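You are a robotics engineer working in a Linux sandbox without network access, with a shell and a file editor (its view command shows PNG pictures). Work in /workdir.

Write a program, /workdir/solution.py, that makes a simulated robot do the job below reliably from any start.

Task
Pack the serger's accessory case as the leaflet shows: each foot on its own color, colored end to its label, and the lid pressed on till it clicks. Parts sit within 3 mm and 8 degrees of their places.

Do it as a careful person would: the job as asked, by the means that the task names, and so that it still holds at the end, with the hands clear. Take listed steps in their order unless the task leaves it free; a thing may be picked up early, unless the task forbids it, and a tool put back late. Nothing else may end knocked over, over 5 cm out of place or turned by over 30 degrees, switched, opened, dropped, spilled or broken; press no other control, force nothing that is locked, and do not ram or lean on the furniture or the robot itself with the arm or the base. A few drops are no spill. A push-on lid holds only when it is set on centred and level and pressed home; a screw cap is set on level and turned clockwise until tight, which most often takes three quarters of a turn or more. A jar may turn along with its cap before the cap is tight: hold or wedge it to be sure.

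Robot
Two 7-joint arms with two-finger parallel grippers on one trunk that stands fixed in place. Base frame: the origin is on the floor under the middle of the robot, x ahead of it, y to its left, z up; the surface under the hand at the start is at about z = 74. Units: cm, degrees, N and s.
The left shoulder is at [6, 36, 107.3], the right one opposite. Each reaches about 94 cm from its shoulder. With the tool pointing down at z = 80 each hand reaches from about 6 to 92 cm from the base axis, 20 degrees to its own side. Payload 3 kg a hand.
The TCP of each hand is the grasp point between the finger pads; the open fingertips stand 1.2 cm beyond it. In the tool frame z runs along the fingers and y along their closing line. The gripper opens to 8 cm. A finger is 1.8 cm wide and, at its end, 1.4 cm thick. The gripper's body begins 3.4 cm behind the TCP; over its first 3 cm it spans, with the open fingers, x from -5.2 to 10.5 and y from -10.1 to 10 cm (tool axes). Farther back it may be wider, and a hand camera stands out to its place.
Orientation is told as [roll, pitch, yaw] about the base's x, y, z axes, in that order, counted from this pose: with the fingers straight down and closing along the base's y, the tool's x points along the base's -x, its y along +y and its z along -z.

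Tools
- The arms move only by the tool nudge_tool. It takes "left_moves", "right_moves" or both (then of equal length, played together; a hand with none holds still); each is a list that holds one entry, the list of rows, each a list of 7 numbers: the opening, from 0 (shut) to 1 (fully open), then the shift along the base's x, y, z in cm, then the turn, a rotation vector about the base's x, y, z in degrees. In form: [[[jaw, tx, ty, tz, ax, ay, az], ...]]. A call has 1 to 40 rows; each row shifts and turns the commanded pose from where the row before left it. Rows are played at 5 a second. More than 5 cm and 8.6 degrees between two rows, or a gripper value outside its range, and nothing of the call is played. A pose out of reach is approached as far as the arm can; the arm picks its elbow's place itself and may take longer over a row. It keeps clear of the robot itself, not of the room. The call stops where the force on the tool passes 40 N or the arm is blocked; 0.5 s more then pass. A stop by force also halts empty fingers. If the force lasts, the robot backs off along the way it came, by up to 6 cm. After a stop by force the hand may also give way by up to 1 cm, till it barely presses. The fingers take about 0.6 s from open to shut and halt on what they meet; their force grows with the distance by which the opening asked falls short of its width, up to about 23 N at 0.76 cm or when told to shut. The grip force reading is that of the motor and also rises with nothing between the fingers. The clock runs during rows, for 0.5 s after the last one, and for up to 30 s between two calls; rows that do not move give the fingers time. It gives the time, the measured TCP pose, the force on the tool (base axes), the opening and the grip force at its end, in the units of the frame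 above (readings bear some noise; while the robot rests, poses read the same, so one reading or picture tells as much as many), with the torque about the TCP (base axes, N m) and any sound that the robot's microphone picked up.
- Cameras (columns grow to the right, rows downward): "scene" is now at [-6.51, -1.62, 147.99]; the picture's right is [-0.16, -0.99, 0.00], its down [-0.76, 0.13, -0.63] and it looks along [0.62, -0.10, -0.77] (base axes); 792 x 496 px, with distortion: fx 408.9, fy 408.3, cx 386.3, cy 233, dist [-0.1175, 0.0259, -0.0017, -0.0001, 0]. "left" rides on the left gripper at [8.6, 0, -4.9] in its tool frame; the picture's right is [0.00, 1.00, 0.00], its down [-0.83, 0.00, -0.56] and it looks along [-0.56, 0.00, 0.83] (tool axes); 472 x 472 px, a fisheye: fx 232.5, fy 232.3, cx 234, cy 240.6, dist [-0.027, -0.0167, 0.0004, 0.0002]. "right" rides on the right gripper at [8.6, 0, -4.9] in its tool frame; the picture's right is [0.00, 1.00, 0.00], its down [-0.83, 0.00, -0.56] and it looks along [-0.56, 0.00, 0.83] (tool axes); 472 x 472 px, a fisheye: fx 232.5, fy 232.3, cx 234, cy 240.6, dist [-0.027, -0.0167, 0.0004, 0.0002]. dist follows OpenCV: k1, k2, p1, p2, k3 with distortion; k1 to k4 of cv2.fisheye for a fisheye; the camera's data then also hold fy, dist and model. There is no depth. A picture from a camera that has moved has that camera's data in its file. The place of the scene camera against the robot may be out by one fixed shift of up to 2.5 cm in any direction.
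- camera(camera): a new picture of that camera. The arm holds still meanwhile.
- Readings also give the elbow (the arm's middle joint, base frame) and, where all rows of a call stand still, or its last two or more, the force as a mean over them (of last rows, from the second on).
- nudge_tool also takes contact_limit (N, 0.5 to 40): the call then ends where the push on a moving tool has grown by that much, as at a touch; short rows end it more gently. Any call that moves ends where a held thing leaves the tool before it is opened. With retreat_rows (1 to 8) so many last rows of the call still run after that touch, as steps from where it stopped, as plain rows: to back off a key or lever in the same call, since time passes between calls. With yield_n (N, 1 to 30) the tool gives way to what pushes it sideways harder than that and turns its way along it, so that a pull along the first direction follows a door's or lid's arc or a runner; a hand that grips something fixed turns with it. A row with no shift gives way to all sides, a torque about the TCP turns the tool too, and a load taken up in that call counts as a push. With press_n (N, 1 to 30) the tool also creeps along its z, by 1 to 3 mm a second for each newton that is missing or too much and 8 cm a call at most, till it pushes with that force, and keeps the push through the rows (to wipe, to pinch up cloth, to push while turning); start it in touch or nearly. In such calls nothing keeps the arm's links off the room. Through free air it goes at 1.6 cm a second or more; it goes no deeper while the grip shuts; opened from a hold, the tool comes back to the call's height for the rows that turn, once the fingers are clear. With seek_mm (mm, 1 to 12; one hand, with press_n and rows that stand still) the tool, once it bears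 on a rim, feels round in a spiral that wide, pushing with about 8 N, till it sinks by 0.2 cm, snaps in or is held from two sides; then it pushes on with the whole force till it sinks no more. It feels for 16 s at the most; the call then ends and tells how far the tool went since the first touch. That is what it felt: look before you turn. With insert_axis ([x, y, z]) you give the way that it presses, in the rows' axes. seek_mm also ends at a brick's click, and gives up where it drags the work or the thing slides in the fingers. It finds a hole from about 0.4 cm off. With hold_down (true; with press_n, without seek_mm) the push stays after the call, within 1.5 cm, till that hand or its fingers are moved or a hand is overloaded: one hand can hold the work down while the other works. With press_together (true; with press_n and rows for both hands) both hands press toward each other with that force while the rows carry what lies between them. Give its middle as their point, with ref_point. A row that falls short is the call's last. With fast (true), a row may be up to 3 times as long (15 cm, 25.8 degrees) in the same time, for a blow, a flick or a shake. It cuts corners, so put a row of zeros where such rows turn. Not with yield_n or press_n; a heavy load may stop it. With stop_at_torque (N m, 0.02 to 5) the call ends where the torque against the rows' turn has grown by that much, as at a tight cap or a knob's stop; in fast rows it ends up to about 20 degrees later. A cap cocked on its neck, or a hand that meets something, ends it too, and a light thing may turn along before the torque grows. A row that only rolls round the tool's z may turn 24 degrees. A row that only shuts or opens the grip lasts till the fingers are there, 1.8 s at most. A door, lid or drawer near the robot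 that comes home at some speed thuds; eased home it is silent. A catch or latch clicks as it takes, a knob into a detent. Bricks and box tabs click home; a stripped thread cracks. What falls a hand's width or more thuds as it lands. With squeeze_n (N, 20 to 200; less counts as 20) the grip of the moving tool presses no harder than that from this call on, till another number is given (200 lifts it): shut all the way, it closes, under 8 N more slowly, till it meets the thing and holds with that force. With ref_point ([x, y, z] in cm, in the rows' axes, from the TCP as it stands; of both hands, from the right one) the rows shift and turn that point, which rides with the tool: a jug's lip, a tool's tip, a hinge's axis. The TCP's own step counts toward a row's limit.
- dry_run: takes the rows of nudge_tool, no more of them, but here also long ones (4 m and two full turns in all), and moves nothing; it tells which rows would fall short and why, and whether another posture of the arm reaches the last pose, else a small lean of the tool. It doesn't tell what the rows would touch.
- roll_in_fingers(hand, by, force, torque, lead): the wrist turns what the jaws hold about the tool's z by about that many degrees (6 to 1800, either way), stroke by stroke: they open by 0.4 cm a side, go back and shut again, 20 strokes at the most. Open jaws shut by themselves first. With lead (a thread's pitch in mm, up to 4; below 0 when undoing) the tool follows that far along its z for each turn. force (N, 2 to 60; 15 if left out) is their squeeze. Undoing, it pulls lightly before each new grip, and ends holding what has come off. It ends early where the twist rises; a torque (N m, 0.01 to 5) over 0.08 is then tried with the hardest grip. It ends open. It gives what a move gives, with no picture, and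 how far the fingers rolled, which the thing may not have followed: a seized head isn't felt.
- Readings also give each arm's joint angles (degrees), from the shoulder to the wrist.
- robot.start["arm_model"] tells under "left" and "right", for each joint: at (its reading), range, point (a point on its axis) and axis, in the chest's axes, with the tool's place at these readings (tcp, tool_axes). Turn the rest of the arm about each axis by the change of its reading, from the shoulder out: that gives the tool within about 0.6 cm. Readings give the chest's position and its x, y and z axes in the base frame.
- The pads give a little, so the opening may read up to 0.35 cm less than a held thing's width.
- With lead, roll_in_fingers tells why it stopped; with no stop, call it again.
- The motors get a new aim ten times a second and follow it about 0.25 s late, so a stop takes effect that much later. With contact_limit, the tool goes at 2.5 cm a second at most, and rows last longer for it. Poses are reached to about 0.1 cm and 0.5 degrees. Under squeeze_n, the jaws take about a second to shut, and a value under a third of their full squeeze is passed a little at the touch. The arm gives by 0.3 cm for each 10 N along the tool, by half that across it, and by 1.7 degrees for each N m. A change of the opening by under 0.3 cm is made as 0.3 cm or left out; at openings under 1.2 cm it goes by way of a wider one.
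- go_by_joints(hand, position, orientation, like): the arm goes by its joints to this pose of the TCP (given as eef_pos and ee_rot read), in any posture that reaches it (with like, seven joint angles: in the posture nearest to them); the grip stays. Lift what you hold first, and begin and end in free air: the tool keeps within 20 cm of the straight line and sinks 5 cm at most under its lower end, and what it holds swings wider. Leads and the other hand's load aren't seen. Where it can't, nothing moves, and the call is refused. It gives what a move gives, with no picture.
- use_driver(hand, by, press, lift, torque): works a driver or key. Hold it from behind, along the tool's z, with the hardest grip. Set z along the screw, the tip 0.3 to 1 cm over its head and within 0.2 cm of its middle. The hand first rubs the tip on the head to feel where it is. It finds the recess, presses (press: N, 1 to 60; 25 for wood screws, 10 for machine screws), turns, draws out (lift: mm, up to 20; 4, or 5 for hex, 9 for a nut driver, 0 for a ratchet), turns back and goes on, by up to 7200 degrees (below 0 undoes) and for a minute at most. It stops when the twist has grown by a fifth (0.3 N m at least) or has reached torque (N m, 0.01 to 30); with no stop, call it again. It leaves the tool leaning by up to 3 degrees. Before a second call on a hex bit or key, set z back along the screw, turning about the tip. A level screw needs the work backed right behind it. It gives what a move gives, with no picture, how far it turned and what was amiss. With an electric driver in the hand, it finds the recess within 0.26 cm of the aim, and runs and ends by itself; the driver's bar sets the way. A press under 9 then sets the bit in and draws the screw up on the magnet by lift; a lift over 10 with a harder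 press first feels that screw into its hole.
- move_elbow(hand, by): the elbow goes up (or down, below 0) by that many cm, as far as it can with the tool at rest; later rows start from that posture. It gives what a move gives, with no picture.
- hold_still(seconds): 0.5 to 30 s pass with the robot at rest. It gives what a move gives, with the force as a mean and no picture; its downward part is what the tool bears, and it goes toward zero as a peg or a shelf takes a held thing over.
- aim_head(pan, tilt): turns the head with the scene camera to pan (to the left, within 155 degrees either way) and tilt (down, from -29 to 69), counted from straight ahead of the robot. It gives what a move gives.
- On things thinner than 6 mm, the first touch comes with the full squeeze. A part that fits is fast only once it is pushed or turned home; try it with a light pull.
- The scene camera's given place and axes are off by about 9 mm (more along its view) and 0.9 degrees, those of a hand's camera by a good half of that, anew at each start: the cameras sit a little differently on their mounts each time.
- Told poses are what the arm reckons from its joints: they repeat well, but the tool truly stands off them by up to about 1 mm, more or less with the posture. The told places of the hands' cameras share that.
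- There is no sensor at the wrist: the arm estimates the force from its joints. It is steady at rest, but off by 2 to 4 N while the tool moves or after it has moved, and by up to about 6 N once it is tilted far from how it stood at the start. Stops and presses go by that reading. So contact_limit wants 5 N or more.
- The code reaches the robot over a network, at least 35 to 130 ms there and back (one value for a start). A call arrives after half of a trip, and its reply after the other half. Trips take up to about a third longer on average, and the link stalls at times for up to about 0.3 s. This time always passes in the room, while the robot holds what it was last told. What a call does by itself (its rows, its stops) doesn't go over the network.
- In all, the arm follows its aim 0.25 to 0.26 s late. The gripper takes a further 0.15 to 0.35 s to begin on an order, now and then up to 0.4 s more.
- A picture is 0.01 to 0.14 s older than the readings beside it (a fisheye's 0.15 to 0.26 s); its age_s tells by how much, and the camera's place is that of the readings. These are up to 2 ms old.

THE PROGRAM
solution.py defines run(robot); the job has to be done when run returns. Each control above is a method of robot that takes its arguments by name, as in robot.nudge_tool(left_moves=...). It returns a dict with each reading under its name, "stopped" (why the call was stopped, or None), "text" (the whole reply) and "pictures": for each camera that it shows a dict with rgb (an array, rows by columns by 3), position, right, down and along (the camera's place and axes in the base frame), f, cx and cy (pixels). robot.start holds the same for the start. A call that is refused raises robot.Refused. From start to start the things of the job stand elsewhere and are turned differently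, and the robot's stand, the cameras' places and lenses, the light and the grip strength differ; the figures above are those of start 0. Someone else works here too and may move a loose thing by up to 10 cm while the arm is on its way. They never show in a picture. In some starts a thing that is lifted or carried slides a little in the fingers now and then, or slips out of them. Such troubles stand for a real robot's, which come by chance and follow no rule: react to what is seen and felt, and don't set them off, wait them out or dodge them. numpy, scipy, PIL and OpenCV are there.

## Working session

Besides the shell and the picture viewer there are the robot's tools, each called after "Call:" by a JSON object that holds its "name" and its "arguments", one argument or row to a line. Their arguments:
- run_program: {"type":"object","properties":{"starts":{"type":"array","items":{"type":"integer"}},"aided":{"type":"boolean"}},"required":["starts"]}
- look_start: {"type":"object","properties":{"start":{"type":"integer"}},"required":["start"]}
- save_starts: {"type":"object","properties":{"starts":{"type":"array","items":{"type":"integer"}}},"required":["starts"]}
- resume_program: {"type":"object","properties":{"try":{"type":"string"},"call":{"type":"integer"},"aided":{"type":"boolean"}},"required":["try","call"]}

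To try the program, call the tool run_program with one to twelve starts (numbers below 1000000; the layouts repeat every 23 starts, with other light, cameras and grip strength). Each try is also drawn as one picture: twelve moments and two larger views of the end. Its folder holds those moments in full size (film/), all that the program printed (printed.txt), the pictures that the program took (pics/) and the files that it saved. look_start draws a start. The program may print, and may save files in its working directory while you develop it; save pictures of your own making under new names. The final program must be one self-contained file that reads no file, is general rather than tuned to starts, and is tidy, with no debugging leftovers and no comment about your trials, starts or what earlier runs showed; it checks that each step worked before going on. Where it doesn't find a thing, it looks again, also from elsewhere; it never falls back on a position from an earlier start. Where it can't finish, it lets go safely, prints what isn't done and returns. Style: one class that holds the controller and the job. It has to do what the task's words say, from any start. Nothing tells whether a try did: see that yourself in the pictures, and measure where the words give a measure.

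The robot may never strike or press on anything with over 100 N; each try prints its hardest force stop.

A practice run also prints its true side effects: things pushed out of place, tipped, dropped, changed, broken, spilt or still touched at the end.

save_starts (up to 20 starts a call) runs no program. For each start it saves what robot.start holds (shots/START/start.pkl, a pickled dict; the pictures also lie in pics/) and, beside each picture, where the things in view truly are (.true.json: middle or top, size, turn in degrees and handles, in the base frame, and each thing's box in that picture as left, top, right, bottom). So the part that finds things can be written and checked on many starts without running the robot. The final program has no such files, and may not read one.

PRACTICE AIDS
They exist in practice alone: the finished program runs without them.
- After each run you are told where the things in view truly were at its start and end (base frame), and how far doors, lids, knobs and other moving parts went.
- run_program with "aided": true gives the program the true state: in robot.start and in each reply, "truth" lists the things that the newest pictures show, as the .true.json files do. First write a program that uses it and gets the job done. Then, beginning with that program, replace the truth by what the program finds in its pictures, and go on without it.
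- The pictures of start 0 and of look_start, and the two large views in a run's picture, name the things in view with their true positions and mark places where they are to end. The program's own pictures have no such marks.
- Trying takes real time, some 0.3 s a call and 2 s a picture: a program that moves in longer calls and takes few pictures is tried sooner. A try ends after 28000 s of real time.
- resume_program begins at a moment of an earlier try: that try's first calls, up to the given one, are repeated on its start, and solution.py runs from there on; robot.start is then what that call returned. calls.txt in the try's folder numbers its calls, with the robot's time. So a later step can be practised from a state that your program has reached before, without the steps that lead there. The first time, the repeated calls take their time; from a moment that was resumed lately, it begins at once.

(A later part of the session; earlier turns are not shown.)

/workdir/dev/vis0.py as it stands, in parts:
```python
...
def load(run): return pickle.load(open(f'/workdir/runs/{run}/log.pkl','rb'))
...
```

```bash
cd /workdir && cat runs/011_start0/printed.txt | grep -v ' look None' | cut -c1-230
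```

```text
   5    10s r get_bearings case err [ 0.02 -0.18  0.  ] dyaw -0.0 tilt 0.0/0 mat [66.23 -8.94 73.99] (4.9s)
  19    33s r calibrate_camera [ 0.07  0.08  0.23  0.4  -0.56 -0.21] tint [ 0.07 -0.15] err [ 0.03 -0.13  0.  ] dyaw 0.1 tilt 0.0/0 (1.2s)
  34    60s l calibrate_camera [ 0.63 -0.18  0.39 -0.29 -0.57 -0.08] tint [ 0.07 -0.14] err [0.01 0.05 0.  ] dyaw 0.2 tilt 0.0/0 (1.2s)
  57    91s r note lid w 2.9 ag 0.00 flat 1 at [ 58.7 -34.4  74.9] err [-0.3  -0.08  0.  ] dyaw 2.2 tilt 0.0/0 (0.0s)
  57    91s r note looper brush w 10.0 ag 0.00 flat 1 at [ 76.2 -13.2  74.9] err [ 0.03 -0.17 -0.07] dyaw 0.3 tilt 0.0/0 (0.0s)
  57    91s r note needle inserter w 5.9 ag 0.00 flat 0 at [82.9 18.2 74.5] err [-0.07  0.13  0.03] dyaw -0.0 tilt 9.2/13 (0.0s)
  57    91s r note oil bottle w 8.8 ag 0.00 flat 1 at [ 45.8 -10.6  74. ] err [ 0.04 -0.12  0.05] dyaw -0.1 tilt 0.0/0 (0.0s)
  57    91s r note needle case w 3.7 ag 0.00 flat 1 at [71.8 -3.6 74.9] err [-0.06  0.86  0.03] dyaw -13.6 tilt 0.0/0 (0.0s)
  57    91s r note piping foot w 2.7 ag 0.00 flat 1 at [40.3 22.5 74. ] err [-0.04 -0.05  0.01] dyaw -1.0 tilt 0.0/0 (0.0s)
  57    91s r note elastic foot w 6.2 ag 0.00 flat 1 at [54.8 27.1 74.9] err [ 0.   -0.03 -0.01] dyaw -0.1 tilt 0.0/0 (0.0s)
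  57    91s r note blind hem foot w 5.3 ag 0.00 flat 1 at [67.9 16.9 74.9] err [-0.07  0.03  0.05] dyaw 0.8 tilt 0.0/0 (0.0s)
  57    91s r note cording foot w 4.0 ag 0.00 flat 1 at [54.6 20.2 74.9] err [ 0.05 -0.07 -0.03] dyaw -1.2 tilt 0.0/0 (0.0s)
  57    91s r note ruffle foot w 6.2 ag 0.00 flat 1 at [61.7 23.8 74.9] err [-0.01 -0.1  -0.03] dyaw 1.2 tilt 0.0/0 (0.0s)
  57    91s r note beading foot w 4.1 ag 0.00 flat 1 at [56.5 36.1 74. ] err [0.03 0.09 0.01] dyaw 1.4 tilt 0.0/0 (0.0s)
  57    91s r note thimble w 3.2 ag 0.00 flat 1 at [80.   8.9 74.9] err [ 0.06 -0.03  0.01] dyaw 0.0 tilt 0.0/0 (0.0s)
  57    91s r survey mat [66.23 -8.97 74.01] leaflet [ 93.87 -10.08  73.93] true [93.4, -10.1, 87.3] (46.1s)
  60   126s l note piping foot w 4.6 ag 0.48 flat 1 at [40.3 22.6 74. ] err [0.03 0.02 0.  ] dyaw 0.7 tilt 0.0/0 (0.0s)
  61   126s l choose_plan direct ax1 skew 0 pitch 10 roll 0 open 4.2/1.8 str 33.0 tw 29 -> [58. -7.] pitch 10 tw 83 (0.2s)
  63   130s l note piping foot w 4.5 ag 0.59 flat 1 at [40.3 22.6 74. ] err [-0.    0.01  0.01] dyaw 0.5 tilt 0.0/0 (0.0s)
  64   130s l choose_plan direct ax1 skew 0 pitch 10 roll 0 open 4.2/1.8 str 33.0 tw 28 -> [58. -7.] pitch 10 tw 83 (0.2s)
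  68   138s l pick width 1.73/1.78 (0.0s)
  70   141s l measure_load held change [ 0.11 -0.02  0.06 -0.06 -1.61 -0.01] err [0.16 0.08 0.03] dyaw -0.1 tilt 1.5/0; goal [-0.04  0.08  0.12 -0.04  1.52  0.34]; case err [-0.02  0.06  0.  ] dyaw 0.2 tilt 0.0/0 (0.1s)
  73   147s l lower_into_seat True (np.float64(0.21665088839654345), 5.73, (array([ 0.14, -0.04,  0.22]), array([ 0.04, -0.12, -0.24]))) (0.1s)
  77   151s l is_seated piping foot True err [-0.    0.05  0.01] dyaw 0.2 tilt 0.0/0 (0.0s)
  79   154s l note elastic foot w 6.3 ag 0.62 flat 1 at [54.8 27.1 74.9] err [ 0.05  0.01 -0.01] dyaw 0.3 tilt 0.0/0 (0.0s)
  80   154s l choose_plan direct ax1 skew 0 pitch -0 roll 0 open 4.2/1.8 str 42.1 tw -26 -> [58. -3.] pitch 0 tw -98 (0.1s)
  82   159s l note elastic foot w 5.4 ag 0.51 flat 1 at [54.8 27.1 74.9] err [-0.01  0.04 -0.  ] dyaw 0.0 tilt 0.0/0 (0.0s)
  83   159s l choose_plan direct ax1 skew 0 pitch -0 roll 0 open 4.2/1.8 str 42.0 tw -27 -> [58. -3.] pitch 0 tw -98 (0.1s)
  87   167s l pick width 1.73/1.78 (0.0s)
  89   171s l measure_load held change [-0.06  0.    0.04 -0.03  2.1  -0.04] err [0.01 0.03 0.05] dyaw 0.3 tilt 2.2/0; goal [ 0.1   0.01  0.02 -0.06 -2.2  -0.01]; case err [0.03 0.04 0.  ] dyaw 0.3 tilt 0.0/0 (0.1s)
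  92   177s l lower_into_seat True (np.float64(0.07206479565995494), 0.95, (array([-0.01,  0.01,  0.07]), array([-0.23,  0.1 , -0.  ]))) (0.1s)
  96   181s l is_seated elastic foot True err [ 0.03  0.03 -0.01] dyaw 0.3 tilt 0.0/0 (0.0s)
  98   183s l note blind hem foot w 5.0 ag 0.56 flat 1 at [68.  16.9 74.9] err [-0.01  0.05  0.06] dyaw -0.4 tilt 0.0/0 (0.0s)
  99   183s l choose_plan direct ax1 skew 0 pitch -0 roll 0 open 4.2/1.8 str 56.9 tw -73 -> [58.  1.] pitch -0 tw 80 (0.2s)
 101   186s l note blind hem foot w 4.5 ag 0.53 flat 1 at [67.9 16.8 74.9] err [-0.12 -0.08  0.06] dyaw 0.2 tilt 0.0/0 (0.0s)
 102   186s l choose_plan direct ax1 skew 0 pitch -0 roll 0 open 4.2/1.8 str 56.9 tw -73 -> [58.  1.] pitch -0 tw 80 (0.2s)
 106   195s l pick width 1.73/1.78 (0.0s)
 108   200s l measure_load held change [ 0.05 -0.05  0.04 -0.04  0.1   0.1 ] err [0.36 0.04 0.1 ] dyaw -0.6 tilt 0.3/0; goal [ 0.05  0.05 -0.03 -0.06 -0.3  -0.11]; case err [ 0.03 -0.    0.  ] dyaw 0.3 tilt 0.0/0 (0.1s)
 114   208s l measure_load held change [-0.02 -0.   -0.02 -0.01  1.05  0.02] err [ 0.37 -0.03  0.1 ] dyaw 0.3 tilt 1.2/7; goal [ 0.04  0.03  0.08 -0.05 -1.15 -0.12]; case err [0.03 0.01 0.  ] dyaw 0.2 tilt 0.0/0 (0.1s)
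 120   217s l measure_load held change [-0.07  0.03  0.01 -0.02  0.87  0.03] err [0.3  0.06 0.17] dyaw 0.3 tilt 1.1/7; goal [ 0.07  0.04  0.02  0.17 -1.12 -0.07]; case err [0.   0.02 0.  ] dyaw 0.3 tilt 0.0/0 (0.1s)
 126   225s l measure_load held change [-0.15 -0.01  0.03  0.    0.68  0.03] err [ 0.25 -0.    0.2 ] dyaw 0.5 tilt 0.7/7; goal [ 0.26  0.02 -0.   -0.23 -0.7  -0.25]; case err [0.02 0.02 0.  ] dyaw 0.2 tilt 0.0/0 (0.1s)
 130   232s l lower_into_seat False (np.float64(0.3541070708807865), 5.23, (array([ 0.08, -0.05,  0.35]), array([ 0.04, -0.1 , -0.26]))) (0.6s)
   TROUBLE it does not go into its place
 135   240s l set_down  (0.0s)
 135   240s l recover  (0.1s)
 137   241s l note blind hem foot w 5.4 ag 0.59 flat 1 at [63.7 11.9 74.9] err [ 0.03 -0.06  0.05] dyaw -0.0 tilt 0.0/0 (0.0s)
 138   241s l choose_plan direct ax1 skew 0 pitch -0 roll 0 open 4.2/1.8 str 54.7 tw 68 -> [58.  1.] pitch -0 tw 80 (0.2s)
 140   244s l note blind hem foot w 4.9 ag 0.61 flat 1 at [63.8 12.  74.9] err [ 0.08 -0.01  0.06] dyaw 0.1 tilt 0.0/0 (0.0s)
 141   244s l choose_plan direct ax1 skew 0 pitch -0 roll 0 open 4.2/1.8 str 54.7 tw 68 -> [58.  1.] pitch 0 tw 80 (0.2s)
 145   253s l pick width 1.73/1.78 (0.0s)
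 147   255s l measure_load held change [-0.02 -0.03  0.11  0.01 -0.47  0.07] err [0.11 0.05 0.25] dyaw -0.0 tilt 0.7/0; goal [ 0.13  0.05 -0.16 -0.01  0.67  0.27]; case err [0.03 0.01 0.  ] dyaw 0.2 tilt 0.0/0 (0.1s)
 150   261s l lower_into_seat True (np.float64(0.11943572984993978), 0.32999999999999985, (array([0.07, 0.08, 0.12]), array([ 0.21, -0.07, -0.27]))) (0.1s)
 154   264s l is_seated blind hem foot True err [0.12 0.   0.05] dyaw 0.2 tilt 0.0/0 (0.0s)
 156   266s l note cording foot w 5.8 ag 0.52 flat 1 at [54.6 20.3 74.9] err [ 0.06 -0.03 -0.02] dyaw -0.2 tilt 0.0/0 (0.0s)
 157   266s l choose_plan direct ax1 skew 0 pitch -0 roll 0 open 4.2/1.8 str 43.4 tw 3 -> [ 58. -18.] pitch 0 tw 92 (0.2s)
 159   270s l note cording foot w 4.2 ag 0.34 flat 1 at [54.6 20.2 74.9] err [ 0.1  -0.11 -0.02] dyaw -0.5 tilt 0.0/0 (0.0s)
 160   270s l choose_plan direct ax1 skew 0 pitch -0 roll 0 open 4.2/1.8 str 43.5 tw 3 -> [ 58. -18.] pitch -0 tw 92 (0.2s)
 164   279s l pick width 1.73/1.78 (0.0s)
 166   282s l measure_load held change [-0.14 -0.02  0.03 -0.07 -0.59  0.09] err [ 0.11  0.07 -0.06] dyaw 0.2 tilt 0.6/0; goal [ 0.27  0.16 -0.07 -0.04  0.59  0.16]; case err [-0.02  0.05  0.  ] dyaw 0.3 tilt 0.0/0 (0.1s)
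 169   288s l lower_into_seat True (np.float64(0.10644165894639457), 0.26, (array([0.01, 0.04, 0.11]), array([ 0.23,  0.01, -0.16]))) (0.1s)
 173   291s l is_seated cording foot True err [ 0.07  0.04 -0.03] dyaw 0.3 tilt 0.0/0 (0.0s)
 175   294s l note ruffle foot w 6.5 ag 0.64 flat 1 at [61.8 23.9 74.9] err [ 0.09  0.01 -0.03] dyaw -0.3 tilt 0.0/0 (0.0s)
 176   294s l choose_plan direct ax1 skew 0 pitch -0 roll 0 open 4.2/1.8 str 49.3 tw 128 -> [ 58. -15.] pitch -0 tw -90 (0.2s)
 178   298s l note ruffle foot w 5.5 ag 0.55 flat 1 at [61.8 24.1 74.9] err [ 0.09  0.17 -0.03] dyaw -0.0 tilt 0.0/0 (0.0s)
 179   298s l choose_plan direct ax1 skew 0 pitch -0 roll 0 open 4.2/1.8 str 49.3 tw 128 -> [ 58. -15.] pitch -0 tw -90 (0.2s)
 183   306s l pick width 1.73/1.78 (0.0s)
 185   314s l measure_load held change [ 0.1   0.04  0.1  -0.01  2.18  0.05] err [0.11 0.12 0.06] dyaw -0.5 tilt 2.2/0; goal [-0.06 -0.07 -0.1   0.12 -2.17 -0.22]; case err [0.03 0.06 0.  ] dyaw 0.3 tilt 0.0/0 (0.1s)
 188   320s l lower_into_seat True (np.float64(0.1876815122780755), 2.95, (array([ 0.04, -0.01,  0.19]), array([-0.11,  0.27, -0.08]))) (0.1s)
 192   323s l is_seated ruffle foot True err [ 0.09  0.14 -0.03] dyaw -0.7 tilt 0.0/0 (0.0s)
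 194   327s l note beading foot w 3.9 ag 0.35 flat 1 at [56.5 36.  74. ] err [0.02 0.05 0.01] dyaw -0.4 tilt 0.0/0 (0.0s)
 195   327s l choose_plan direct ax1 skew 0 pitch -0 roll 0 open 4.2/1.8 str 43.1 tw 40 -> [ 58. -11.] pitch 0 tw -93 (0.1s)
 197   333s l note beading foot w 3.4 ag 0.39 flat 1 at [56.7 36.  74. ] err [0.17 0.01 0.02] dyaw 0.5 tilt 0.0/0 (0.0s)
 198   333s l choose_plan direct ax1 skew 0 pitch -0 roll 0 open 4.2/1.8 str 43.3 tw 40 -> [ 58. -11.] pitch 0 tw -93 (0.1s)
 202   341s l pick width 1.73/1.78 (0.0s)
 204   347s l measure_load held change [-0.2   0.02  0.09 -0.01  0.89  0.03] err [-0.25  0.1   0.08] dyaw 0.4 tilt 1.0/0; goal [ 0.38 -0.18 -0.26  0.11 -0.99 -0.16]; case err [0.03 0.03 0.  ] dyaw 0.3 tilt 0.0/0 (0.1s)
 210   356s l measure_load held change [ 0.12 -0.01  0.02  0.02 -0.37  0.02] err [-0.14  0.04  0.02] dyaw -0.1 tilt 0.4/6; goal [ 0.1  -0.11 -0.2   0.29  0.28  0.33]; case err [0.04 0.05 0.  ] dyaw 0.3 tilt 0.0/0 (0.1s)
 216   364s l measure_load held change [ 0.03  0.   -0.    0.02 -0.84  0.01] err [-0.08  0.1   0.02] dyaw 0.1 tilt 0.7/6; goal [ 0.13 -0.19 -0.2   0.17  0.71  0.27]; case err [0.02 0.03 0.  ] dyaw 0.3 tilt 0.0/0 (0.1s)
 222   372s l measure_load held change [ 0.05 -0.    0.01  0.02 -0.68  0.05] err [-0.    0.05  0.1 ] dyaw 0.1 tilt 0.9/6; goal [ 0.17 -0.14 -0.16  0.04  0.89  0.18]; case err [0.04 0.02 0.  ] dyaw 0.3 tilt 0.0/0 (0.1s)
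 226   379s l lower_into_seat False (np.float64(0.42078212442369534), 5.1000000000000005, (array([ 0.04, -0.01,  0.42]), array([ 0.05, -0.09, -0.18]))) (0.5s)
   TROUBLE it does not go into its place
 231   386s l set_down  (0.1s)
 231   386s l recover  (0.1s)
 234   395s r note beading foot w 3.8 ag 0.43 flat 1 at [ 43. -20.  74.] err [ 0.14 -0.1   0.01] dyaw -0.5 tilt 0.0/0 (0.0s)
 235   395s r choose_plan direct ax1 skew 0 pitch 10 roll 0 open 4.2/1.8 str 36.3 tw 67 -> [ 58. -11.] pitch 10 tw 69 (0.2s)
 237   398s r note beading foot w 4.0 ag 0.53 flat 1 at [ 43.1 -20.   74. ] err [ 0.16 -0.14  0.01] dyaw 0.5 tilt 0.0/0 (0.0s)
 238   398s r choose_plan direct ax1 skew 0 pitch 10 roll 0 open 4.2/1.8 str 36.3 tw 66 -> [ 58. -11.] pitch 10 tw 69 (0.2s)
 242   407s r pick width 1.73/1.78 (0.0s)
 244   410s r measure_load held change [-0.04  0.01  0.08 -0.02 -0.77  0.03] err [ 0.1  -0.07  0.13] dyaw 0.5 tilt 0.7/0; goal [-0.12 -0.27 -0.01 -0.18  0.67 -0.29]; case err [ 0.03 -0.13  0.  ] dyaw 0.2 tilt 0.0/0 (0.1s)
 247   416s r lower_into_seat True (np.float64(0.17345045659986624), 6.31, (array([0.01, 0.  , 0.17]), array([ 0.08, -0.17, -0.2 ]))) (0.1s)
 251   419s r is_seated beading foot True err [ 0.07 -0.14  0.01] dyaw 1.2 tilt 0.0/0 (0.0s)
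 254   427s l note thimble w 3.4 ag 0.65 flat 1 at [79.9  8.9 74.9] err [0.03 0.05 0.01] dyaw 0.0 tilt 0.0/0 (0.0s)
 255   427s l choose_plan direct ax1 skew 0 pitch -10 roll 0 open 4.3/1.9 str 67.8 tw 17 -> [ 63. -18.] pitch -10 tw 90 (0.1s)
 257   433s l note thimble w 3.6 ag 0.67 flat 1 at [80.   8.8 74.9] err [ 0.13 -0.09  0.01] dyaw 0.0 tilt 0.0/0 (0.0s)
 258   433s l choose_plan direct ax1 skew 0 pitch -10 roll 0 open 4.3/1.9 str 67.6 tw 35 -> [ 63. -18.] pitch -10 tw 90 (0.1s)
 262   441s l pick width 1.60/1.90 (0.0s)
 264   444s l measure_load held change [-0.21 -0.01  0.04  0.02  0.35  0.  ] err [ 0.04  0.02 -0.  ] dyaw 0.0 tilt 0.3/1; goal [ 0.34  0.29 -0.29 -0.02 -0.35  0.34]; case err [-0.02  0.03  0.  ] dyaw 0.3 tilt 0.0/0 (0.1s)
 270   453s l measure_load held change [-0.11 -0.    0.06  0.02  0.3  -0.  ] err [-0.09  0.02  0.09] dyaw 0.0 tilt 0.3/1; goal [ 0.24  0.1  -0.28  0.06 -0.25  0.32]; case err [-0.05  0.04  0.  ] dyaw 0.3 tilt 0.0/0 (0.1s)
 276   461s l measure_load held change [-0.05  0.    0.02  0.    0.19  0.  ] err [-0.12  0.01  0.13] dyaw 0.0 tilt 0.5/1; goal [ 0.06 -0.    0.29  0.06 -0.55 -0.19]; case err [-0.05  0.03  0.  ] dyaw 0.3 tilt 0.0/0 (0.1s)
 282   470s l measure_load held change [ 0.11 -0.01 -0.1   0.   -0.02 -0.  ] err [0.05 0.05 0.03] dyaw 0.0 tilt 0.5/18; goal [-0.09 -0.01  0.38 -0.44 -0.33 -0.14]; case err [-0.03  0.05  0.  ] dyaw 0.3 tilt 0.0/0 (0.1s)
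 285   476s l lower_into_seat True (np.float64(0.20682835396507926), 6.78, (array([-0.  ,  0.05,  0.21]), array([0.44, 0.23, 0.24]))) (0.5s)
 289   479s l is_seated thimble True err [ 0.07  0.03 -0.2 ] dyaw 0.0 tilt 0.0/18 (0.0s)
 291   482s l note needle case w 10.3 ag 0.85 flat 1 at [72.  -4.5 74.9] err [ 0.07 -0.01  0.03] dyaw -0.3 tilt 0.0/0 (0.0s)
 292   482s l choose_plan direct ax1 skew 0 pitch -0 roll 0 open 2.7/1.5 str 69.3 tw -3 -> [ 63. -11.] pitch -0 tw -5 (0.2s)
 294   487s l note needle case w 9.2 ag 0.85 flat 1 at [71.9 -4.5 74.9] err [0.03 0.03 0.04] dyaw -0.5 tilt 0.0/0 (0.0s)
 295   487s l choose_plan direct ax1 skew 0 pitch -0 roll 0 open 2.7/1.5 str 69.3 tw -3 -> [ 63. -11.] pitch 0 tw -5 (0.2s)
 299   494s l pick width 1.55/1.52 (0.0s)
 301   496s l measure_load held change [-0.06 -0.03  0.05  0.02  0.38  0.06] err [0.05 0.1  0.01] dyaw -0.2 tilt 0.9/1; goal [ 0.04 -0.16  0.27 -0.78  0.51 -0.49]; case err [0.02 0.02 0.  ] dyaw 0.3 tilt 0.0/0 (0.1s)
 307   505s l measure_load held change [-0.08 -0.01  0.05 -0.    0.39  0.01] err [0.07 0.23 0.02] dyaw -0.2 tilt 0.8/1; goal [-0.11 -0.18  0.28 -0.67  0.41 -0.51]; case err [-0.01  0.03  0.  ] dyaw 0.3 tilt 0.0/0 (0.1s)
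 313   514s l measure_load held change [-0.04  0.01  0.02  0.01  0.21 -0.01] err [0.02 0.26 0.11] dyaw 0.3 tilt 0.5/1; goal [-0.03 -0.11  0.29 -0.37  0.33  0.02]; case err [0.02 0.04 0.  ] dyaw 0.3 tilt 0.0/0 (0.1s)
 319   522s l measure_load held change [-0.03 -0.    0.02  0.01  0.19  0.  ] err [-0.01  0.25  0.08] dyaw 0.3 tilt 0.7/1; goal [-0.02 -0.1   0.3  -0.57  0.33 -0.04]; case err [0.   0.04 0.  ] dyaw 0.2 tilt 0.0/0 (0.1s)
 323   529s l lower_into_seat False (np.float64(0.48804455271003633), 13.07, (array([ 0.12, -0.06,  0.49]), array([ 0.47, -0.43,  0.24]))) (0.5s)
   TROUBLE it does not go into its place
      ! 326 stopped in row 1 (left hand): the force on the tool changed by as much as was asked; the commanded pose now lies on the row's line, as far along as the tool got None []
 328   536s l set_down  (0.1s)
 328   536s l recover  (0.1s)
 330   538s l note needle case w 8.8 ag 0.86 flat 1 at [64.1 11.9 74.9] err [-0.    0.02  0.04] dyaw 0.2 tilt 0.0/0 (0.0s)
 331   538s l choose_plan direct ax1 skew 0 pitch -0 roll 0 open 3.9/1.5 str 55.0 tw -12 -> [ 63. -11.] pitch 0 tw -5 (0.1s)
< truncated lines 118-188 >
... -0.05]; case err [-0.04  0.09  0.  ] dyaw 0.3 tilt 0.0/0 (0.1s)
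 541   827s l measure_load held change [-0.03 -0.    0.03  0.01  0.13  0.03] err [0.   0.21 0.12] dyaw 0.3 tilt 0.2/1; goal [-0.07 -0.03 -0.06  0.05  0.21 -0.09]; case err [-0.04  0.07  0.  ] dyaw 0.3 tilt 0.0/0 (0.1s)
 547   835s l measure_load held change [-0.   -0.    0.02 -0.02 -0.04  0.04] err [0.01 0.27 0.14] dyaw 0.4 tilt 0.2/1; goal [-0.07  0.02 -0.1   0.09  0.2  -0.09]; case err [-0.03  0.09  0.  ] dyaw 0.3 tilt 0.0/0 (0.1s)
 553   844s l measure_load held change [-0.02  0.    0.01  0.01  0.03  0.01] err [0.05 0.28 0.08] dyaw 0.4 tilt 0.2/1; goal [-0.11 -0.   -0.03  0.06  0.21 -0.14]; case err [-0.03  0.08  0.  ] dyaw 0.2 tilt 0.0/0 (0.1s)
 557   850s l lower_into_seat False (np.float64(0.48061402657899066), 7.969999999999999, (array([0.04, 0.09, 0.48]), array([-0.46, -0.21,  0.04]))) (0.5s)
   TROUBLE it does not go into its place
 562   858s l set_down  (0.1s)
 562   858s l recover  (0.1s)
 564   859s l note needle case w 9.0 ag 0.88 flat 1 at [64.1 11.8 74.9] err [0.03 0.07 0.04] dyaw -0.1 tilt 0.0/0 (0.0s)
 565   859s l choose_plan direct ax1 skew 0 pitch -0 roll 0 open 3.9/1.5 str 55.1 tw -12 -> [ 63. -11.] pitch 0 tw -5 (0.1s)
 567   862s l note needle case w 8.3 ag 0.83 flat 1 at [64.1 11.8 74.9] err [0.01 0.09 0.03] dyaw -0.2 tilt 0.0/0 (0.0s)
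 568   862s l choose_plan direct ax1 skew 0 pitch -0 roll 0 open 3.9/1.5 str 55.1 tw -13 -> [ 63. -11.] pitch 0 tw -5 (0.1s)
 572   869s l pick width 1.54/1.52 (0.0s)
 574   872s l measure_load held change [-0.08 -0.03  0.09  0.03  0.21  0.11] err [0.   0.14 0.04] dyaw 0.4 tilt 0.3/0; goal [-0.09 -0.03 -0.2  -0.1   0.23 -0.12]; case err [-0.05  0.1   0.  ] dyaw 0.3 tilt 0.0/0 (0.1s)
 580   881s l measure_load held change [-0.04 -0.    0.03 -0.01  0.14  0.06] err [-0.01  0.19  0.1 ] dyaw 0.5 tilt 0.3/0; goal [-0.05  0.   -0.15  0.26  0.12 -0.18]; case err [-0.02  0.09  0.  ] dyaw 0.3 tilt 0.0/0 (0.1s)
 586   889s l measure_load held change [-0.02 -0.    0.01 -0.02  0.12 -0.01] err [0.01 0.26 0.06] dyaw 0.5 tilt 0.2/0; goal [-0.08  0.01 -0.1   0.14  0.1  -0.18]; case err [-0.04  0.07  0.  ] dyaw 0.3 tilt 0.0/0 (0.1s)
 592   898s l measure_load held change [ 0.   -0.    0.01 -0.01  0.05  0.02] err [0.06 0.22 0.15] dyaw 0.5 tilt 0.1/0; goal [-0.14  0.06 -0.09  0.08  0.09 -0.17]; case err [-0.05  0.08  0.  ] dyaw 0.3 tilt 0.0/0 (0.1s)
 596   904s l lower_into_seat False (np.float64(0.5480623227427941), 6.25, (array([ 0.05, -0.04,  0.55]), array([-0.58, -0.19,  0.18]))) (0.5s)
   TROUBLE it does not go into its place
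Not done: needle case it does not go into its place
 598   906s l note oil bottle w 4.2 ag 0.28 flat 1 at [ 45.8 -10.5  74. ] err [0.   0.03 0.05] dyaw 0.3 tilt 0.0/0 (0.0s)
 599   906s l choose_plan direct ax1 skew 0 pitch -0 roll 0 open 4.7/2.3 str 53.5 tw 140 -> [63. -2.] pitch 0 tw -11 (0.2s)
      ! 600 None thud []
 601   912s l note oil bottle w 5.8 ag 0.58 flat 1 at [ 45.8 -10.5  74. ] err [0.07 0.   0.06] dyaw -0.0 tilt 0.0/0 (0.0s)
 602   912s l choose_plan direct ax1 skew 0 pitch -0 roll 0 open 4.7/2.3 str 53.6 tw 140 -> [63. -2.] pitch 0 tw -11 (0.2s)
      ! 604 stopped in row 3 (left hand): the force on the tool changed by as much as was asked; the commanded pose now lies on the row's line, as far along as the tool got None []
   TROUBLE the fingers met something
 609   928s l set_down  (0.1s)
 609   928s l recover  (0.1s)
 611   929s l note oil bottle w 7.2 ag 0.45 flat 1 at [ 45.8 -10.5  74. ] err [0.05 0.02 0.05] dyaw -0.1 tilt 0.0/0 (0.0s)
 612   929s l choose_plan direct ax1 skew 0 pitch -0 roll 0 open 4.7/2.3 str 53.6 tw 140 -> [63. -2.] pitch 0 tw -11 (0.2s)
 614   935s l note oil bottle w 7.3 ag 0.61 flat 1 at [ 45.8 -10.5  74. ] err [0.07 0.04 0.06] dyaw 0.0 tilt 0.0/0 (0.0s)
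 615   935s l choose_plan direct ax1 skew 0 pitch -0 roll 0 open 4.7/2.3 str 53.6 tw 140 -> [63. -2.] pitch 0 tw -11 (0.2s)
      ! 617 stopped in row 2 (left hand): the force on the tool changed by as much as was asked; the commanded pose now lies on the row's line, as far along as the tool got None []
   TROUBLE the fingers met something
 618   942s l recover  (0.0s)
 620   943s l note oil bottle w 10.4 ag 0.76 flat 1 at [ 45.8 -10.5  74. ] err [ 0.06 -0.01  0.05] dyaw -0.1 tilt 0.0/0 (0.0s)
 621   943s l choose_plan direct ax1 skew 0 pitch -0 roll 0 open 4.7/2.3 str 53.6 tw 140 -> [63. -2.] pitch 0 tw -11 (0.2s)
 623   946s l note oil bottle w 9.0 ag 0.61 flat 1 at [ 45.8 -10.5  74. ] err [0.06 0.01 0.06] dyaw 0.1 tilt 0.0/0 (0.0s)
 624   946s l choose_plan direct ax1 skew 0 pitch -0 roll 0 open 4.7/2.3 str 53.6 tw 140 -> [63. -2.] pitch 0 tw -11 (0.2s)
      ! 626 stopped in row 2 (left hand): the force on the tool changed by as much as was asked; the commanded pose now lies on the row's line, as far along as the tool got None []
   TROUBLE the fingers met something
 627   953s l recover  (0.0s)
 629   955s l note oil bottle w 9.9 ag 0.72 flat 1 at [ 45.8 -10.6  74. ] err [ 0.04 -0.03  0.05] dyaw 0.2 tilt 0.0/0 (0.0s)
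 630   955s l choose_plan direct ax1 skew 0 pitch -0 roll 0 open 4.7/2.3 str 53.6 tw 140 -> [63. -2.] pitch 0 tw -11 (0.2s)
 632   958s l note oil bottle w 8.6 ag 0.60 flat 1 at [ 45.8 -10.5  74. ] err [0.06 0.02 0.06] dyaw 0.3 tilt 0.0/0 (0.0s)
 633   958s l choose_plan direct ax1 skew 0 pitch -0 roll 0 open 4.7/2.3 str 53.6 tw 140 -> [63. -2.] pitch 0 tw -11 (0.2s)
      ! 635 stopped in row 2 (left hand): the force on the tool changed by as much as was asked; the commanded pose now lies on the row's line, as far along as the tool got None []
   TROUBLE the fingers met something
 636   965s l recover  (0.0s)
 638   967s l note oil bottle w 10.4 ag 0.74 flat 1 at [ 45.8 -10.5  74. ] err [ 0.04 -0.02  0.05] dyaw -0.2 tilt 0.0/0 (0.0s)
 639   967s l choose_plan direct ax1 skew 0 pitch -0 roll 0 open 4.7/2.3 str 53.6 tw 140 -> [63. -2.] pitch 0 tw -11 (0.2s)
 641   970s l note oil bottle w 8.9 ag 0.59 flat 1 at [ 45.8 -10.5  74. ] err [ 0.04 -0.02  0.07] dyaw -0.1 tilt 0.0/0 (0.0s)
 642   970s l choose_plan direct ax1 skew 0 pitch -0 roll 0 open 4.7/2.3 str 53.6 tw 140 -> [63. -2.] pitch 0 tw -11 (0.2s)
      ! 644 stopped in row 2 (left hand): the force on the tool changed by as much as was asked; the commanded pose now lies on the row's line, as far along as the tool got None []
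   TROUBLE the fingers met something
 645   977s l recover  (0.0s)
 647   978s l note oil bottle w 10.5 ag 0.75 flat 1 at [ 45.8 -10.5  74. ] err [ 0.03 -0.01  0.05] dyaw -0.1 tilt 0.0/0 (0.0s)
 648   978s l choose_plan direct ax1 skew 0 pitch -0 roll 0 open 4.7/2.3 str 53.6 tw 140 -> [63. -2.] pitch 0 tw -11 (0.2s)
 650   982s l note oil bottle w 8.9 ag 0.58 flat 1 at [ 45.8 -10.5  74. ] err [ 0.02 -0.01  0.06] dyaw 0.3 tilt 0.0/0 (0.0s)
 651   982s l choose_plan direct ax1 skew 0 pitch -0 roll 0 open 4.7/2.3 str 53.6 tw 140 -> [63. -2.] pitch 0 tw -11 (0.2s)
      ! 653 stopped in row 2 (left hand): the force on the tool changed by as much as was asked; the commanded pose now lies on the row's line, as far along as the tool got None []
   TROUBLE the fingers met something
 654   989s l recover  (0.0s)
 656   990s l note oil bottle w 10.2 ag 0.75 flat 1 at [ 45.8 -10.6  74. ] err [ 0.03 -0.03  0.05] dyaw 0.3 tilt 0.0/0 (0.0s)
 657   990s l choose_plan direct ax1 skew 0 pitch -0 roll 0 open 4.7/2.3 str 53.6 tw 140 -> [63. -2.] pitch 0 tw -11 (0.2s)
 659   993s l note oil bottle w 8.9 ag 0.61 flat 1 at [ 45.8 -10.5  74. ] err [0.06 0.   0.06] dyaw 0.2 tilt 0.0/0 (0.0s)
 660   993s l choose_plan direct ax1 skew 0 pitch -0 roll 0 open 4.7/2.3 str 53.6 tw 140 -> [63. -2.] pitch 0 tw -11 (0.2s)
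      ! 662 stopped in row 2 (left hand): the force on the tool changed by as much as was asked; the commanded pose now lies on the row's line, as far along as the tool got None []
   TROUBLE the fingers met something
 663  1000s l recover  (0.0s)
 665  1002s l note oil bottle w 10.4 ag 0.76 flat 1 at [ 45.8 -10.5  74. ] err [ 0.04 -0.02  0.05] dyaw 0.1 tilt 0.0/0 (0.0s)
 666  1002s l choose_plan direct ax1 skew 0 pitch -0 roll 0 open 4.7/2.3 str 53.6 tw 140 -> [63. -2.] pitch 0 tw -11 (0.2s)
 668  1005s l note oil bottle w 8.9 ag 0.60 flat 1 at [ 45.8 -10.5  74. ] err [0.07 0.03 0.06] dyaw 0.2 tilt 0.0/0 (0.0s)
 669  1005s l choose_plan direct ax1 skew 0 pitch -0 roll 0 open 4.7/2.3 str 53.6 tw 140 -> [63. -2.] pitch 0 tw -11 (0.2s)
      ! 671 stopped in row 2 (left hand): the force on the tool changed by as much as was asked; the commanded pose now lies on the row's line, as far along as the tool got None []
   TROUBLE the fingers met something
Not done: oil bottle the fingers met something
 673  1016s l note needle inserter w 10.4 ag 0.78 flat 0 at [83.1 18.  74.8] err [ 0.09 -0.03  0.26] dyaw -1.3 tilt 3.6/13 (0.0s)
 674  1016s l choose_plan RELOC ax1 skew 0 pitch -18 roll -3 open 3.9/1.2 str 67.6 tw -2 -> [61. 16.] pitch -21 tw -117 (0.7s)
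 676  1023s l note needle inserter w 6.7 ag 0.41 flat 0 at [82.9 18.3 74.8] err [-0.16  0.29  0.31] dyaw -0.8 tilt 4.2/13 (0.0s)
 677  1023s l choose_plan RELOC ax1 skew 0 pitch -15 roll -3 open 3.7/1.2 str 68.3 tw -1 -> [61. 16.] pitch -16 tw -117 (0.7s)
 681  1031s l pick width 1.15/1.20 (0.0s)
      ! 683 stopped in row 1 (left hand): the force on the tool changed by as much as was asked; the commanded pose now lies on the row's line, as far along as the tool got None []
 685  1040s l set_down  (0.0s)
 687  1042s l note needle inserter w 8.7 ag 0.76 flat 1 at [60.6 16.  74.9] err [0.08 0.03 0.01] dyaw 0.6 tilt 0.0/0 (0.0s)
 689  1048s r choose_plan direct ax1 skew 0 pitch -0 roll 0 open 3.6/1.2 str 67.6 tw -93 -> [ 66. -15.] pitch 0 tw -26 (0.1s)
 691  1054s r note needle inserter w 7.4 ag 0.52 flat 1 at [60.6 16.  74.9] err [0.04 0.01 0.01] dyaw 2.9 tilt 0.0/0 (0.0s)
 692  1054s r choose_plan direct ax1 skew 0 pitch -0 roll 0 open 3.6/1.2 str 67.5 tw -95 -> [ 66. -15.] pitch 0 tw -26 (0.1s)
 696  1062s r pick width 1.13/1.20 (0.0s)
 698  1066s r measure_load held change [ 0.08  0.01  0.09 -0.02  0.39  0.08] err [ 0.05 -0.04  0.08] dyaw -0.3 tilt 0.6/1; goal [ 0.01  0.09  0.18 -0.59 -0.02 -0.63]; case err [0.04 0.16 0.  ] dyaw 0.0 tilt 0.0/0 (0.1s)
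 704  1075s r measure_load held change [ 0.03 -0.    0.    0.   -0.13  0.09] err [ 0.06 -0.13  0.11] dyaw 0.3 tilt 0.1/0; goal [-0.02 -0.05  0.22  0.04 -0.11 -0.18]; case err [0.02 0.13 0.  ] dyaw 0.1 tilt 0.0/0 (0.1s)
 710  1083s r measure_load held change [ 0.    0.    0.01 -0.02  0.05 -0.1 ] err [ 0.08 -0.14  0.06] dyaw 0.3 tilt 0.2/0; goal [ 0.01 -0.05  0.22 -0.21 -0.04 -0.3 ]; case err [0.07 0.13 0.  ] dyaw -0.0 tilt 0.0/0 (0.1s)
 716  1092s r measure_load held change [ 0.   -0.    0.   -0.02  0.07 -0.03] err [ 0.14 -0.13  0.07] dyaw 0.2 tilt 0.3/0; goal [-0.05 -0.06  0.2  -0.29 -0.06 -0.18]; case err [0.06 0.13 0.  ] dyaw 0.1 tilt 0.0/0 (0.1s)
 720  1098s r lower_into_seat False (np.float64(0.3561264918905209), 10.55, (array([ 0.09, -0.13,  0.36]), array([ 0.19, -0.04,  0.08]))) (0.5s)
   TROUBLE it does not go into its place
 725  1106s r set_down  (0.1s)
 725  1106s r recover  (0.1s)
 727  1108s r note needle inserter w 6.3 ag 0.56 flat 1 at [64.  12.1 74.9] err [ 0.14 -0.11  0.01] dyaw 0.1 tilt 0.0/0 (0.0s)
 728  1108s r choose_plan direct ax1 skew 0 pitch -0 roll 0 open 3.6/1.2 str 67.2 tw -16 -> [ 66. -15.] pitch -0 tw -26 (0.1s)
 730  1110s r note needle inserter w 6.6 ag 0.64 flat 1 at [64.  12.1 74.9] err [ 0.1  -0.1   0.01] dyaw 0.2 tilt 0.0/0 (0.0s)
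 731  1110s r choose_plan direct ax1 skew 0 pitch -0 roll 0 open 3.6/1.2 str 67.1 tw -16 -> [ 66. -15.] pitch 0 tw -26 (0.1s)
 735  1118s r pick width 1.13/1.20 (0.0s)
 737  1121s r measure_load held change [ 0.01  0.01  0.1   0.01  0.47 -0.01] err [ 0.13 -0.07  0.07] dyaw 0.2 tilt 0.5/0; goal [-0.15 -0.01  0.12 -0.48  0.11 -0.12]; case err [0.06 0.13 0.  ] dyaw 0.1 tilt 0.0/0 (0.1s)
      ! 740 stopped in row 6 (right hand): the force on the tool passed its limit at 40 N (the readings are from after the stop); the commanded pose is now the measured one None []
 740  1127s r lower_into_seat True (np.float64(0.1387228946757233), 8.08, (array([ 0.  , -0.13,  0.14]), array([ 0.48, -0.11,  0.12]))) (0.1s)
 744  1130s r is_seated needle inserter True err [0.11 0.02 0.  ] dyaw 0.1 tilt 0.0/0 (0.0s)
 746  1132s r note looper brush w 10.9 ag 0.78 flat 1 at [ 76.3 -13.2  74.9] err [ 0.14 -0.17 -0.07] dyaw 0.0 tilt 0.0/0 (0.0s)
 747  1132s r choose_plan RELOC ax1 skew 2 pitch 8 roll 0 open 5.7/1.4 str 65.4 tw -31 -> [58. 16.] pitch 8 tw -9 (0.6s)
 749  1135s r note looper brush w 10.3 ag 0.75 flat 1 at [ 76.3 -13.2  74.9] err [ 0.09 -0.15 -0.07] dyaw -0.0 tilt 0.0/0 (0.0s)
 750  1135s r choose_plan RELOC ax1 skew 0 pitch 14 roll -0 open 5.5/1.4 str 66.1 tw -28 -> [58. 16.] pitch 14 tw -8 (0.7s)
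 754  1144s r pick width 1.13/1.44 (0.0s)
 758  1151s r set_down  (0.0s)
 760  1152s r note looper brush w 11.1 ag 0.79 flat 1 at [58.  16.  74.9] err [ 0.05 -0.15 -0.07] dyaw 0.2 tilt 0.0/0 (0.0s)
 761  1152s r choose_plan direct ax1 skew 0 pitch -0 roll 0 open 3.6/1.2 str 65.0 tw -11 -> [66. -3.] pitch 0 tw -17 (0.2s)
 763  1155s r note looper brush w 10.1 ag 0.71 flat 1 at [58.  16.  74.9] err [ 0.09 -0.16 -0.07] dyaw 0.3 tilt 0.0/0 (0.0s)
 764  1155s r choose_plan direct ax1 skew 0 pitch -0 roll 0 open 3.6/1.2 str 65.0 tw -11 -> [66. -3.] pitch 0 tw -17 (0.1s)
 768  1163s r pick width 1.13/1.18 (0.0s)
 770  1166s r measure_load held change [ 0.02  0.    0.01 -0.02 -0.1   0.  ] err [ 0.08 -0.17  0.  ] dyaw 0.1 tilt 0.3/0; goal [-0.12 -0.29  0.04  0.29  0.08 -0.04]; case err [ 0.05 -0.07  0.  ] dyaw 0.1 tilt 0.0/0 (0.1s)
 773  1172s r lower_into_seat True (np.float64(0.12141658868455352), -0.02999999999999997, (array([-0.03, -0.07,  0.12]), array([-0.29, -0.08,  0.04]))) (0.1s)
 777  1175s r is_seated looper brush True err [ 0.2  -0.15 -0.07] dyaw 0.1 tilt 0.0/0 (0.0s)
 779  1177s r note lid w 5.9 ag 0.39 flat 1 at [ 59.3 -34.6  74.9] err [ 0.34 -0.26 -0.01] dyaw 0.1 tilt 0.1/0 (0.0s)
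 780  1177s r choose_plan direct ax1 skew 0 pitch -0 roll 0 open 4.0/1.6 str 45.0 tw 65 -> [61. -9.] pitch 0 tw -19 (0.1s)
 782  1181s r note lid w 5.2 ag 0.40 flat 1 at [ 59.2 -34.5  74.9] err [ 0.25 -0.19  0.  ] dyaw 0.5 tilt 0.0/0 (0.0s)
 783  1181s r choose_plan direct ax1 skew 0 pitch -0 roll 0 open 4.0/1.6 str 44.9 tw 65 -> [61. -9.] pitch 0 tw -19 (0.1s)
 787  1189s r pick width 1.58/1.58 (0.0s)
 789  1194s r measure_load held change [ 0.1   0.02 -0.05 -0.08  0.6   0.04] err [ 0.12 -0.05  0.01] dyaw 0.2 tilt 0.6/0; goal [-0.03  0.14 -0.27 -0.61 -0.08 -0.4 ]; case err [ 0.1  -0.06  0.  ] dyaw -0.2 tilt 0.0/0 (0.1s)
 792  1200s r lower_into_seat True (np.float64(0.36640245627788204), 4.63, (array([ 0.03, -0.  ,  0.37]), array([0.41, 0.18, 0.  ]))) (0.2s)
      ! 796 None snap []
 796  1203s r press_home True push 19.8 z 81.47 (0.0s)
 800  1206s r is_seated lid True err [ 0.1  -0.06  0.  ] dyaw -0.2 tilt 0.0/0 (0.0s)
END time 1210 calls 801 pictures 156 cpu 130 elbow y 42
```

```bash
cd /workdir && cat dev/vis0.py | head -70; python3 - <<'E'
import pickle
L=pickle.load(open('runs/011_start0/log.pkl','rb'))
print(len(L))
seen={}
for e in L:
    for t in e['truth']: seen.setdefault(t['name'],t)
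for k,t in seen.items(): print(k,{a:b for a,b in t.items() if a not in('name','box')})
print([(i,e['call'],e['where'][0],e['thing']) for i,e in enumerate(L) if e['where'][0]=='measure_load'][:40])
E
```

```text
import glob,pickle,time,sys
for _f in sorted(glob.glob('/workdir/src/[a-d]_*.py')): exec(compile(open(_f).read(),_f,'exec'))
np.set_printoptions(precision=3,suppress=True,linewidth=170)
def load(run): return pickle.load(open(f'/workdir/runs/{run}/log.pkl','rb'))
def save(n,im): cv2.imwrite('/workdir/tmp/'+n,np.ascontiguousarray(im[:,:,::-1]))
def grid(ims,n):
    ims=list(ims)
    while len(ims)%n: ims.append(np.zeros_like(ims[0]))
    return np.vstack([np.hstack(ims[i:i+n]) for i in range(0,len(ims),n)])
def tool_pose(r,h):
    p=np.eye(4); p[:3,:3]=Rotation.from_euler('xyz',r[h+'_ee_rot'],degrees=True).as_matrix()@np.diag([-1.,1,-1]); p[:3,3]=r[h+'_eef_pos']; return p
def truth_pose(t): return pose_of([*t['centre'][:2],t['foot_top_z'][0]],[0,0,t['yaw']])
def truths(L):
    T={}
    for l in L:
        for t in l[2]['truth']: T.setdefault(t['name'],t)
    return T
def crop(view,centre,half,size,model=None,pose=None,found=False,gain=1):
    """magnified picture around a point with the model's visible edges"""
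    c=project(view,np.array([centre]))[0]; k=size/(2*half)
    A=np.array([[k,0,size/2-k*c[0]],[0,k,size/2-k*c[1]]]); im=cv2.warpAffine(view.rgb,A,(size,size),flags=cv2.INTER_CUBIC)
    im=np.clip(im*float(gain),0,255).astype(np.uint8)
    if model is not None:
        e=find_edges(model,pose,view,2)
        for p,f in zip(project(view,carry(pose,e.points)),e.found):
            cv2.circle(im,tuple(np.round((A@[*p,1])*8).astype(int)),8,(0,255,255),-1,cv2.LINE_AA,3)
            if found: cv2.circle(im,tuple(np.round((A@[*f,1])*8).astype(int)),6,(255,0,255),-1,cv2.LINE_AA,3)
    return im
RUNS=['009_start%d'%s for s in (1,2,4,6,8,9,12,16,20,22)]
def bounds_report(model,obs,reach=2.5,quiet=False):
    """obs: list of (pose,view). robust shift of each box bound"""
    E=[(find_edges(model,p,v,reach),p,v) for p,v in obs]; out={}
    for i,(mat,rings) in enumerate(model.solids):
        lo,hi=rings.reshape(-1,3).min(0),rings.reshape(-1,3).max(0); line=[]
        for ax in range(3):
            for val in (lo[ax],hi[ax]):
                G=[];S=[];W=[]
                for e,p,v in E:
                    if not len(e.points): continue
                    sel=(abs(e.points[:,ax]-val)<.015)&(e.points>lo-.02).all(1)&(e.points<hi+.02).all(1)
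                    if not sel.any(): continue
                    g=edge_gaps(e,p,v); s=(edge_gaps(e,p@pose_of(np.eye(3)[ax]*.01),v)-g)/.01
                    G+=list(g[sel]);S+=list(s[sel]);W+=list(e.weights[sel])
                G,S,W=map(np.array,(G,S,W))
                if len(G)<10 or (W*S*S).sum()<300: line.append('%6.2f (  --- )'%val); continue
                d=0
                for _ in range(20):
                    w=W*W/(1+((G+S*d)/.5)**2); d=-(w*S*G).sum()/(w*S*S).sum()
                line.append('%6.2f (%6.2f)'%(val,val+d)); out[i,ax,val]=val+d
        if not quiet: print('%-7s'%mat,' '.join(line))
    return out
PART={p.name:p for p in PARTS}
def part_truth(t):
    return pose_of([*t['centre'][:2],t['foot_top_z'][0]],[0,0,t['yaw']+(90 if 'foot' in t['name'] else 0)])
def mounts(): return pickle.load(open('/workdir/tmp/calib.pkl','rb'))
def mkview(r,h,mount,tint=USUAL_TINT):
    v=view_of(r['pictures'][h],mount,tint); v.rgb=r['pictures'][h]['rgb']; v.opening=r[h+'_grip_width']; return v
156
accessory case {'centre': [61.0, -9.0, 75.9], 'size': [24.8, 15.6, 2.0], 'yaw': -90.0, 'tilt': 0, 'foot_top_z': [74.9, 76.9]}
blind hem foot {'centre': [68.0, 16.9, 75.6], 'size': [1.8, 4.4, 1.4], 'yaw': 135.0, 'tilt': 0, 'foot_top_z': [74.9, 76.3]}
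elastic foot {'centre': [54.8, 27.1, 75.6], 'size': [1.8, 4.4, 1.4], 'yaw': 8.0, 'tilt': 0, 'foot_top_z': [74.9, 76.3]}
piping foot {'centre': [40.3, 22.6, 74.7], 'size': [1.8, 4.4, 1.5], 'yaw': -130.0, 'tilt': 0, 'foot_top_z': [74.0, 75.5]}
beading foot {'centre': [56.5, 36.0, 74.8], 'size': [1.8, 4.4, 1.5], 'yaw': 85.0, 'tilt': 0, 'foot_top_z': [74.0, 75.5]}
ruffle foot {'centre': [61.7, 23.9, 75.7], 'size': [1.8, 4.4, 1.6], 'yaw': 161.0, 'tilt': 0, 'foot_top_z': [74.9, 76.5]}
cording foot {'centre': [54.5, 20.3, 75.7], 'size': [1.8, 4.4, 1.6], 'yaw': -150.0, 'tilt': 0, 'foot_top_z': [74.9, 76.5]}
oil bottle {'centre': [45.8, -10.5, 74.8], 'size': [6.7, 2.4, 1.7], 'yaw': 45.0, 'tilt': 0, 'foot_top_z': [74.0, 75.7]}
needle case {'centre': [71.9, -4.5, 75.6], 'size': [5.8, 1.6, 1.5], 'yaw': -79.0, 'tilt': 0, 'foot_top_z': [74.9, 76.4]}
thimble {'centre': [79.9, 8.9, 76.0], 'size': [1.9, 1.9, 2.2], 'yaw': 12.0, 'tilt': 0, 'foot_top_z': [74.9, 77.1]}
looper brush {'centre': [76.2, -13.0, 75.6], 'size': [9.6, 1.8, 1.4], 'yaw': -86.0, 'tilt': 0, 'foot_top_z': [74.9, 76.3]}
needle inserter {'centre': [83.1, 18.0, 75.2], 'size': [6.8, 2.4, 1.4], 'yaw': 126.0, 'tilt': 13, 'foot_top_z': [73.8, 76.5]}
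accessory case lid {'centre': [59.0, -34.3, 77.7], 'size': [24.3, 15.1, 5.6], 'yaw': 161.0, 'tilt': 0, 'foot_top_z': [74.9, 80.5]}
accessory board {'centre': [66.2, -9.0, 74.4], 'size': [76.0, 30.0, 0.9], 'yaw': -90.0, 'tilt': 0, 'foot_top_z': [74.0, 74.9]}
teal t-shirt {'centre': [64.7, -62.1, 76.8], 'corners': [[55.6, -54.3, 75.3], [63.1, -73.2, 75.1], [76.4, -66.9, 74.7], [65.2, -52.1, 77.8]], 'top_z': 81.3, 'own_corners': [[58.4, -60.3, 74.2], [61.3, -69.0, 74.2], [64.3, -71.7, 74.1], [60.3, -53.9, 74.1]], 'lies_open': 0.2, 'neck': [74.7, -64.2, 74.2]}
accessory case leaflet {'centre': [93.4, -10.1, 87.3], 'size': [42.0, 19.3, 26.5], 'yaw': -92.0, 'tilt': 0, 'foot_top_z': [74.0, 100.5]}
[(29, 70, 'measure_load', 'piping foot'), (33, 89, 'measure_load', 'elastic foot'), (37, 108, 'measure_load', 'blind hem foot'), (38, 114, 'measure_load', 'blind hem foot'), (39, 120, 'measure_load', 'blind hem foot'), (40, 126, 'measure_load', 'blind hem foot'), (43, 147, 'measure_load', 'blind hem foot'), (47, 166, 'measure_load', 'cording foot'), (51, 185, 'measure_load', 'ruffle foot'), (55, 204, 'measure_load', 'beading foot'), (56, 210, 'measure_load', 'beading foot'), (57, 216, 'measure_load', 'beading foot'), (58, 222, 'measure_load', 'beading foot'), (61, 244, 'measure_load', 'beading foot'), (65, 264, 'measure_load', 'thimble'), (66, 270, 'measure_load', 'thimble'), (67, 276, 'measure_load', 'thimble'), (68, 282, 'measure_load', 'thimble'), (72, 301, 'measure_load', 'needle case'), (73, 307, 'measure_load', 'needle case'), (74, 313, 'measure_load', 'needle case'), (75, 319, 'measure_load', 'needle case'), (78, 340, 'measure_load', 'needle case'), (79, 346, 'measure_load', 'needle case'), (80, 352, 'measure_load', 'needle case'), (81, 358, 'measure_load', 'needle case'), (84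, 379, 'measure_load', 'needle case'), (85, 385, 'measure_load', 'needle case'), (86, 391, 'measure_load', 'needle case'), (87, 397, 'measure_load', 'needle case'), (90, 418, 'measure_load', 'needle case'), (91, 424, 'measure_load', 'needle case'), (92, 430, 'measure_load', 'needle case'), (93, 436, 'measure_load', 'needle case'), (96, 457, 'measure_load', 'needle case'), (97, 463, 'measure_load', 'needle case'), (98, 469, 'measure_load', 'needle case'), (99, 475, 'measure_load', 'needle case'), (102, 496, 'measure_load', 'needle case'), (103, 502, 'measure_load', 'needle case')]
```

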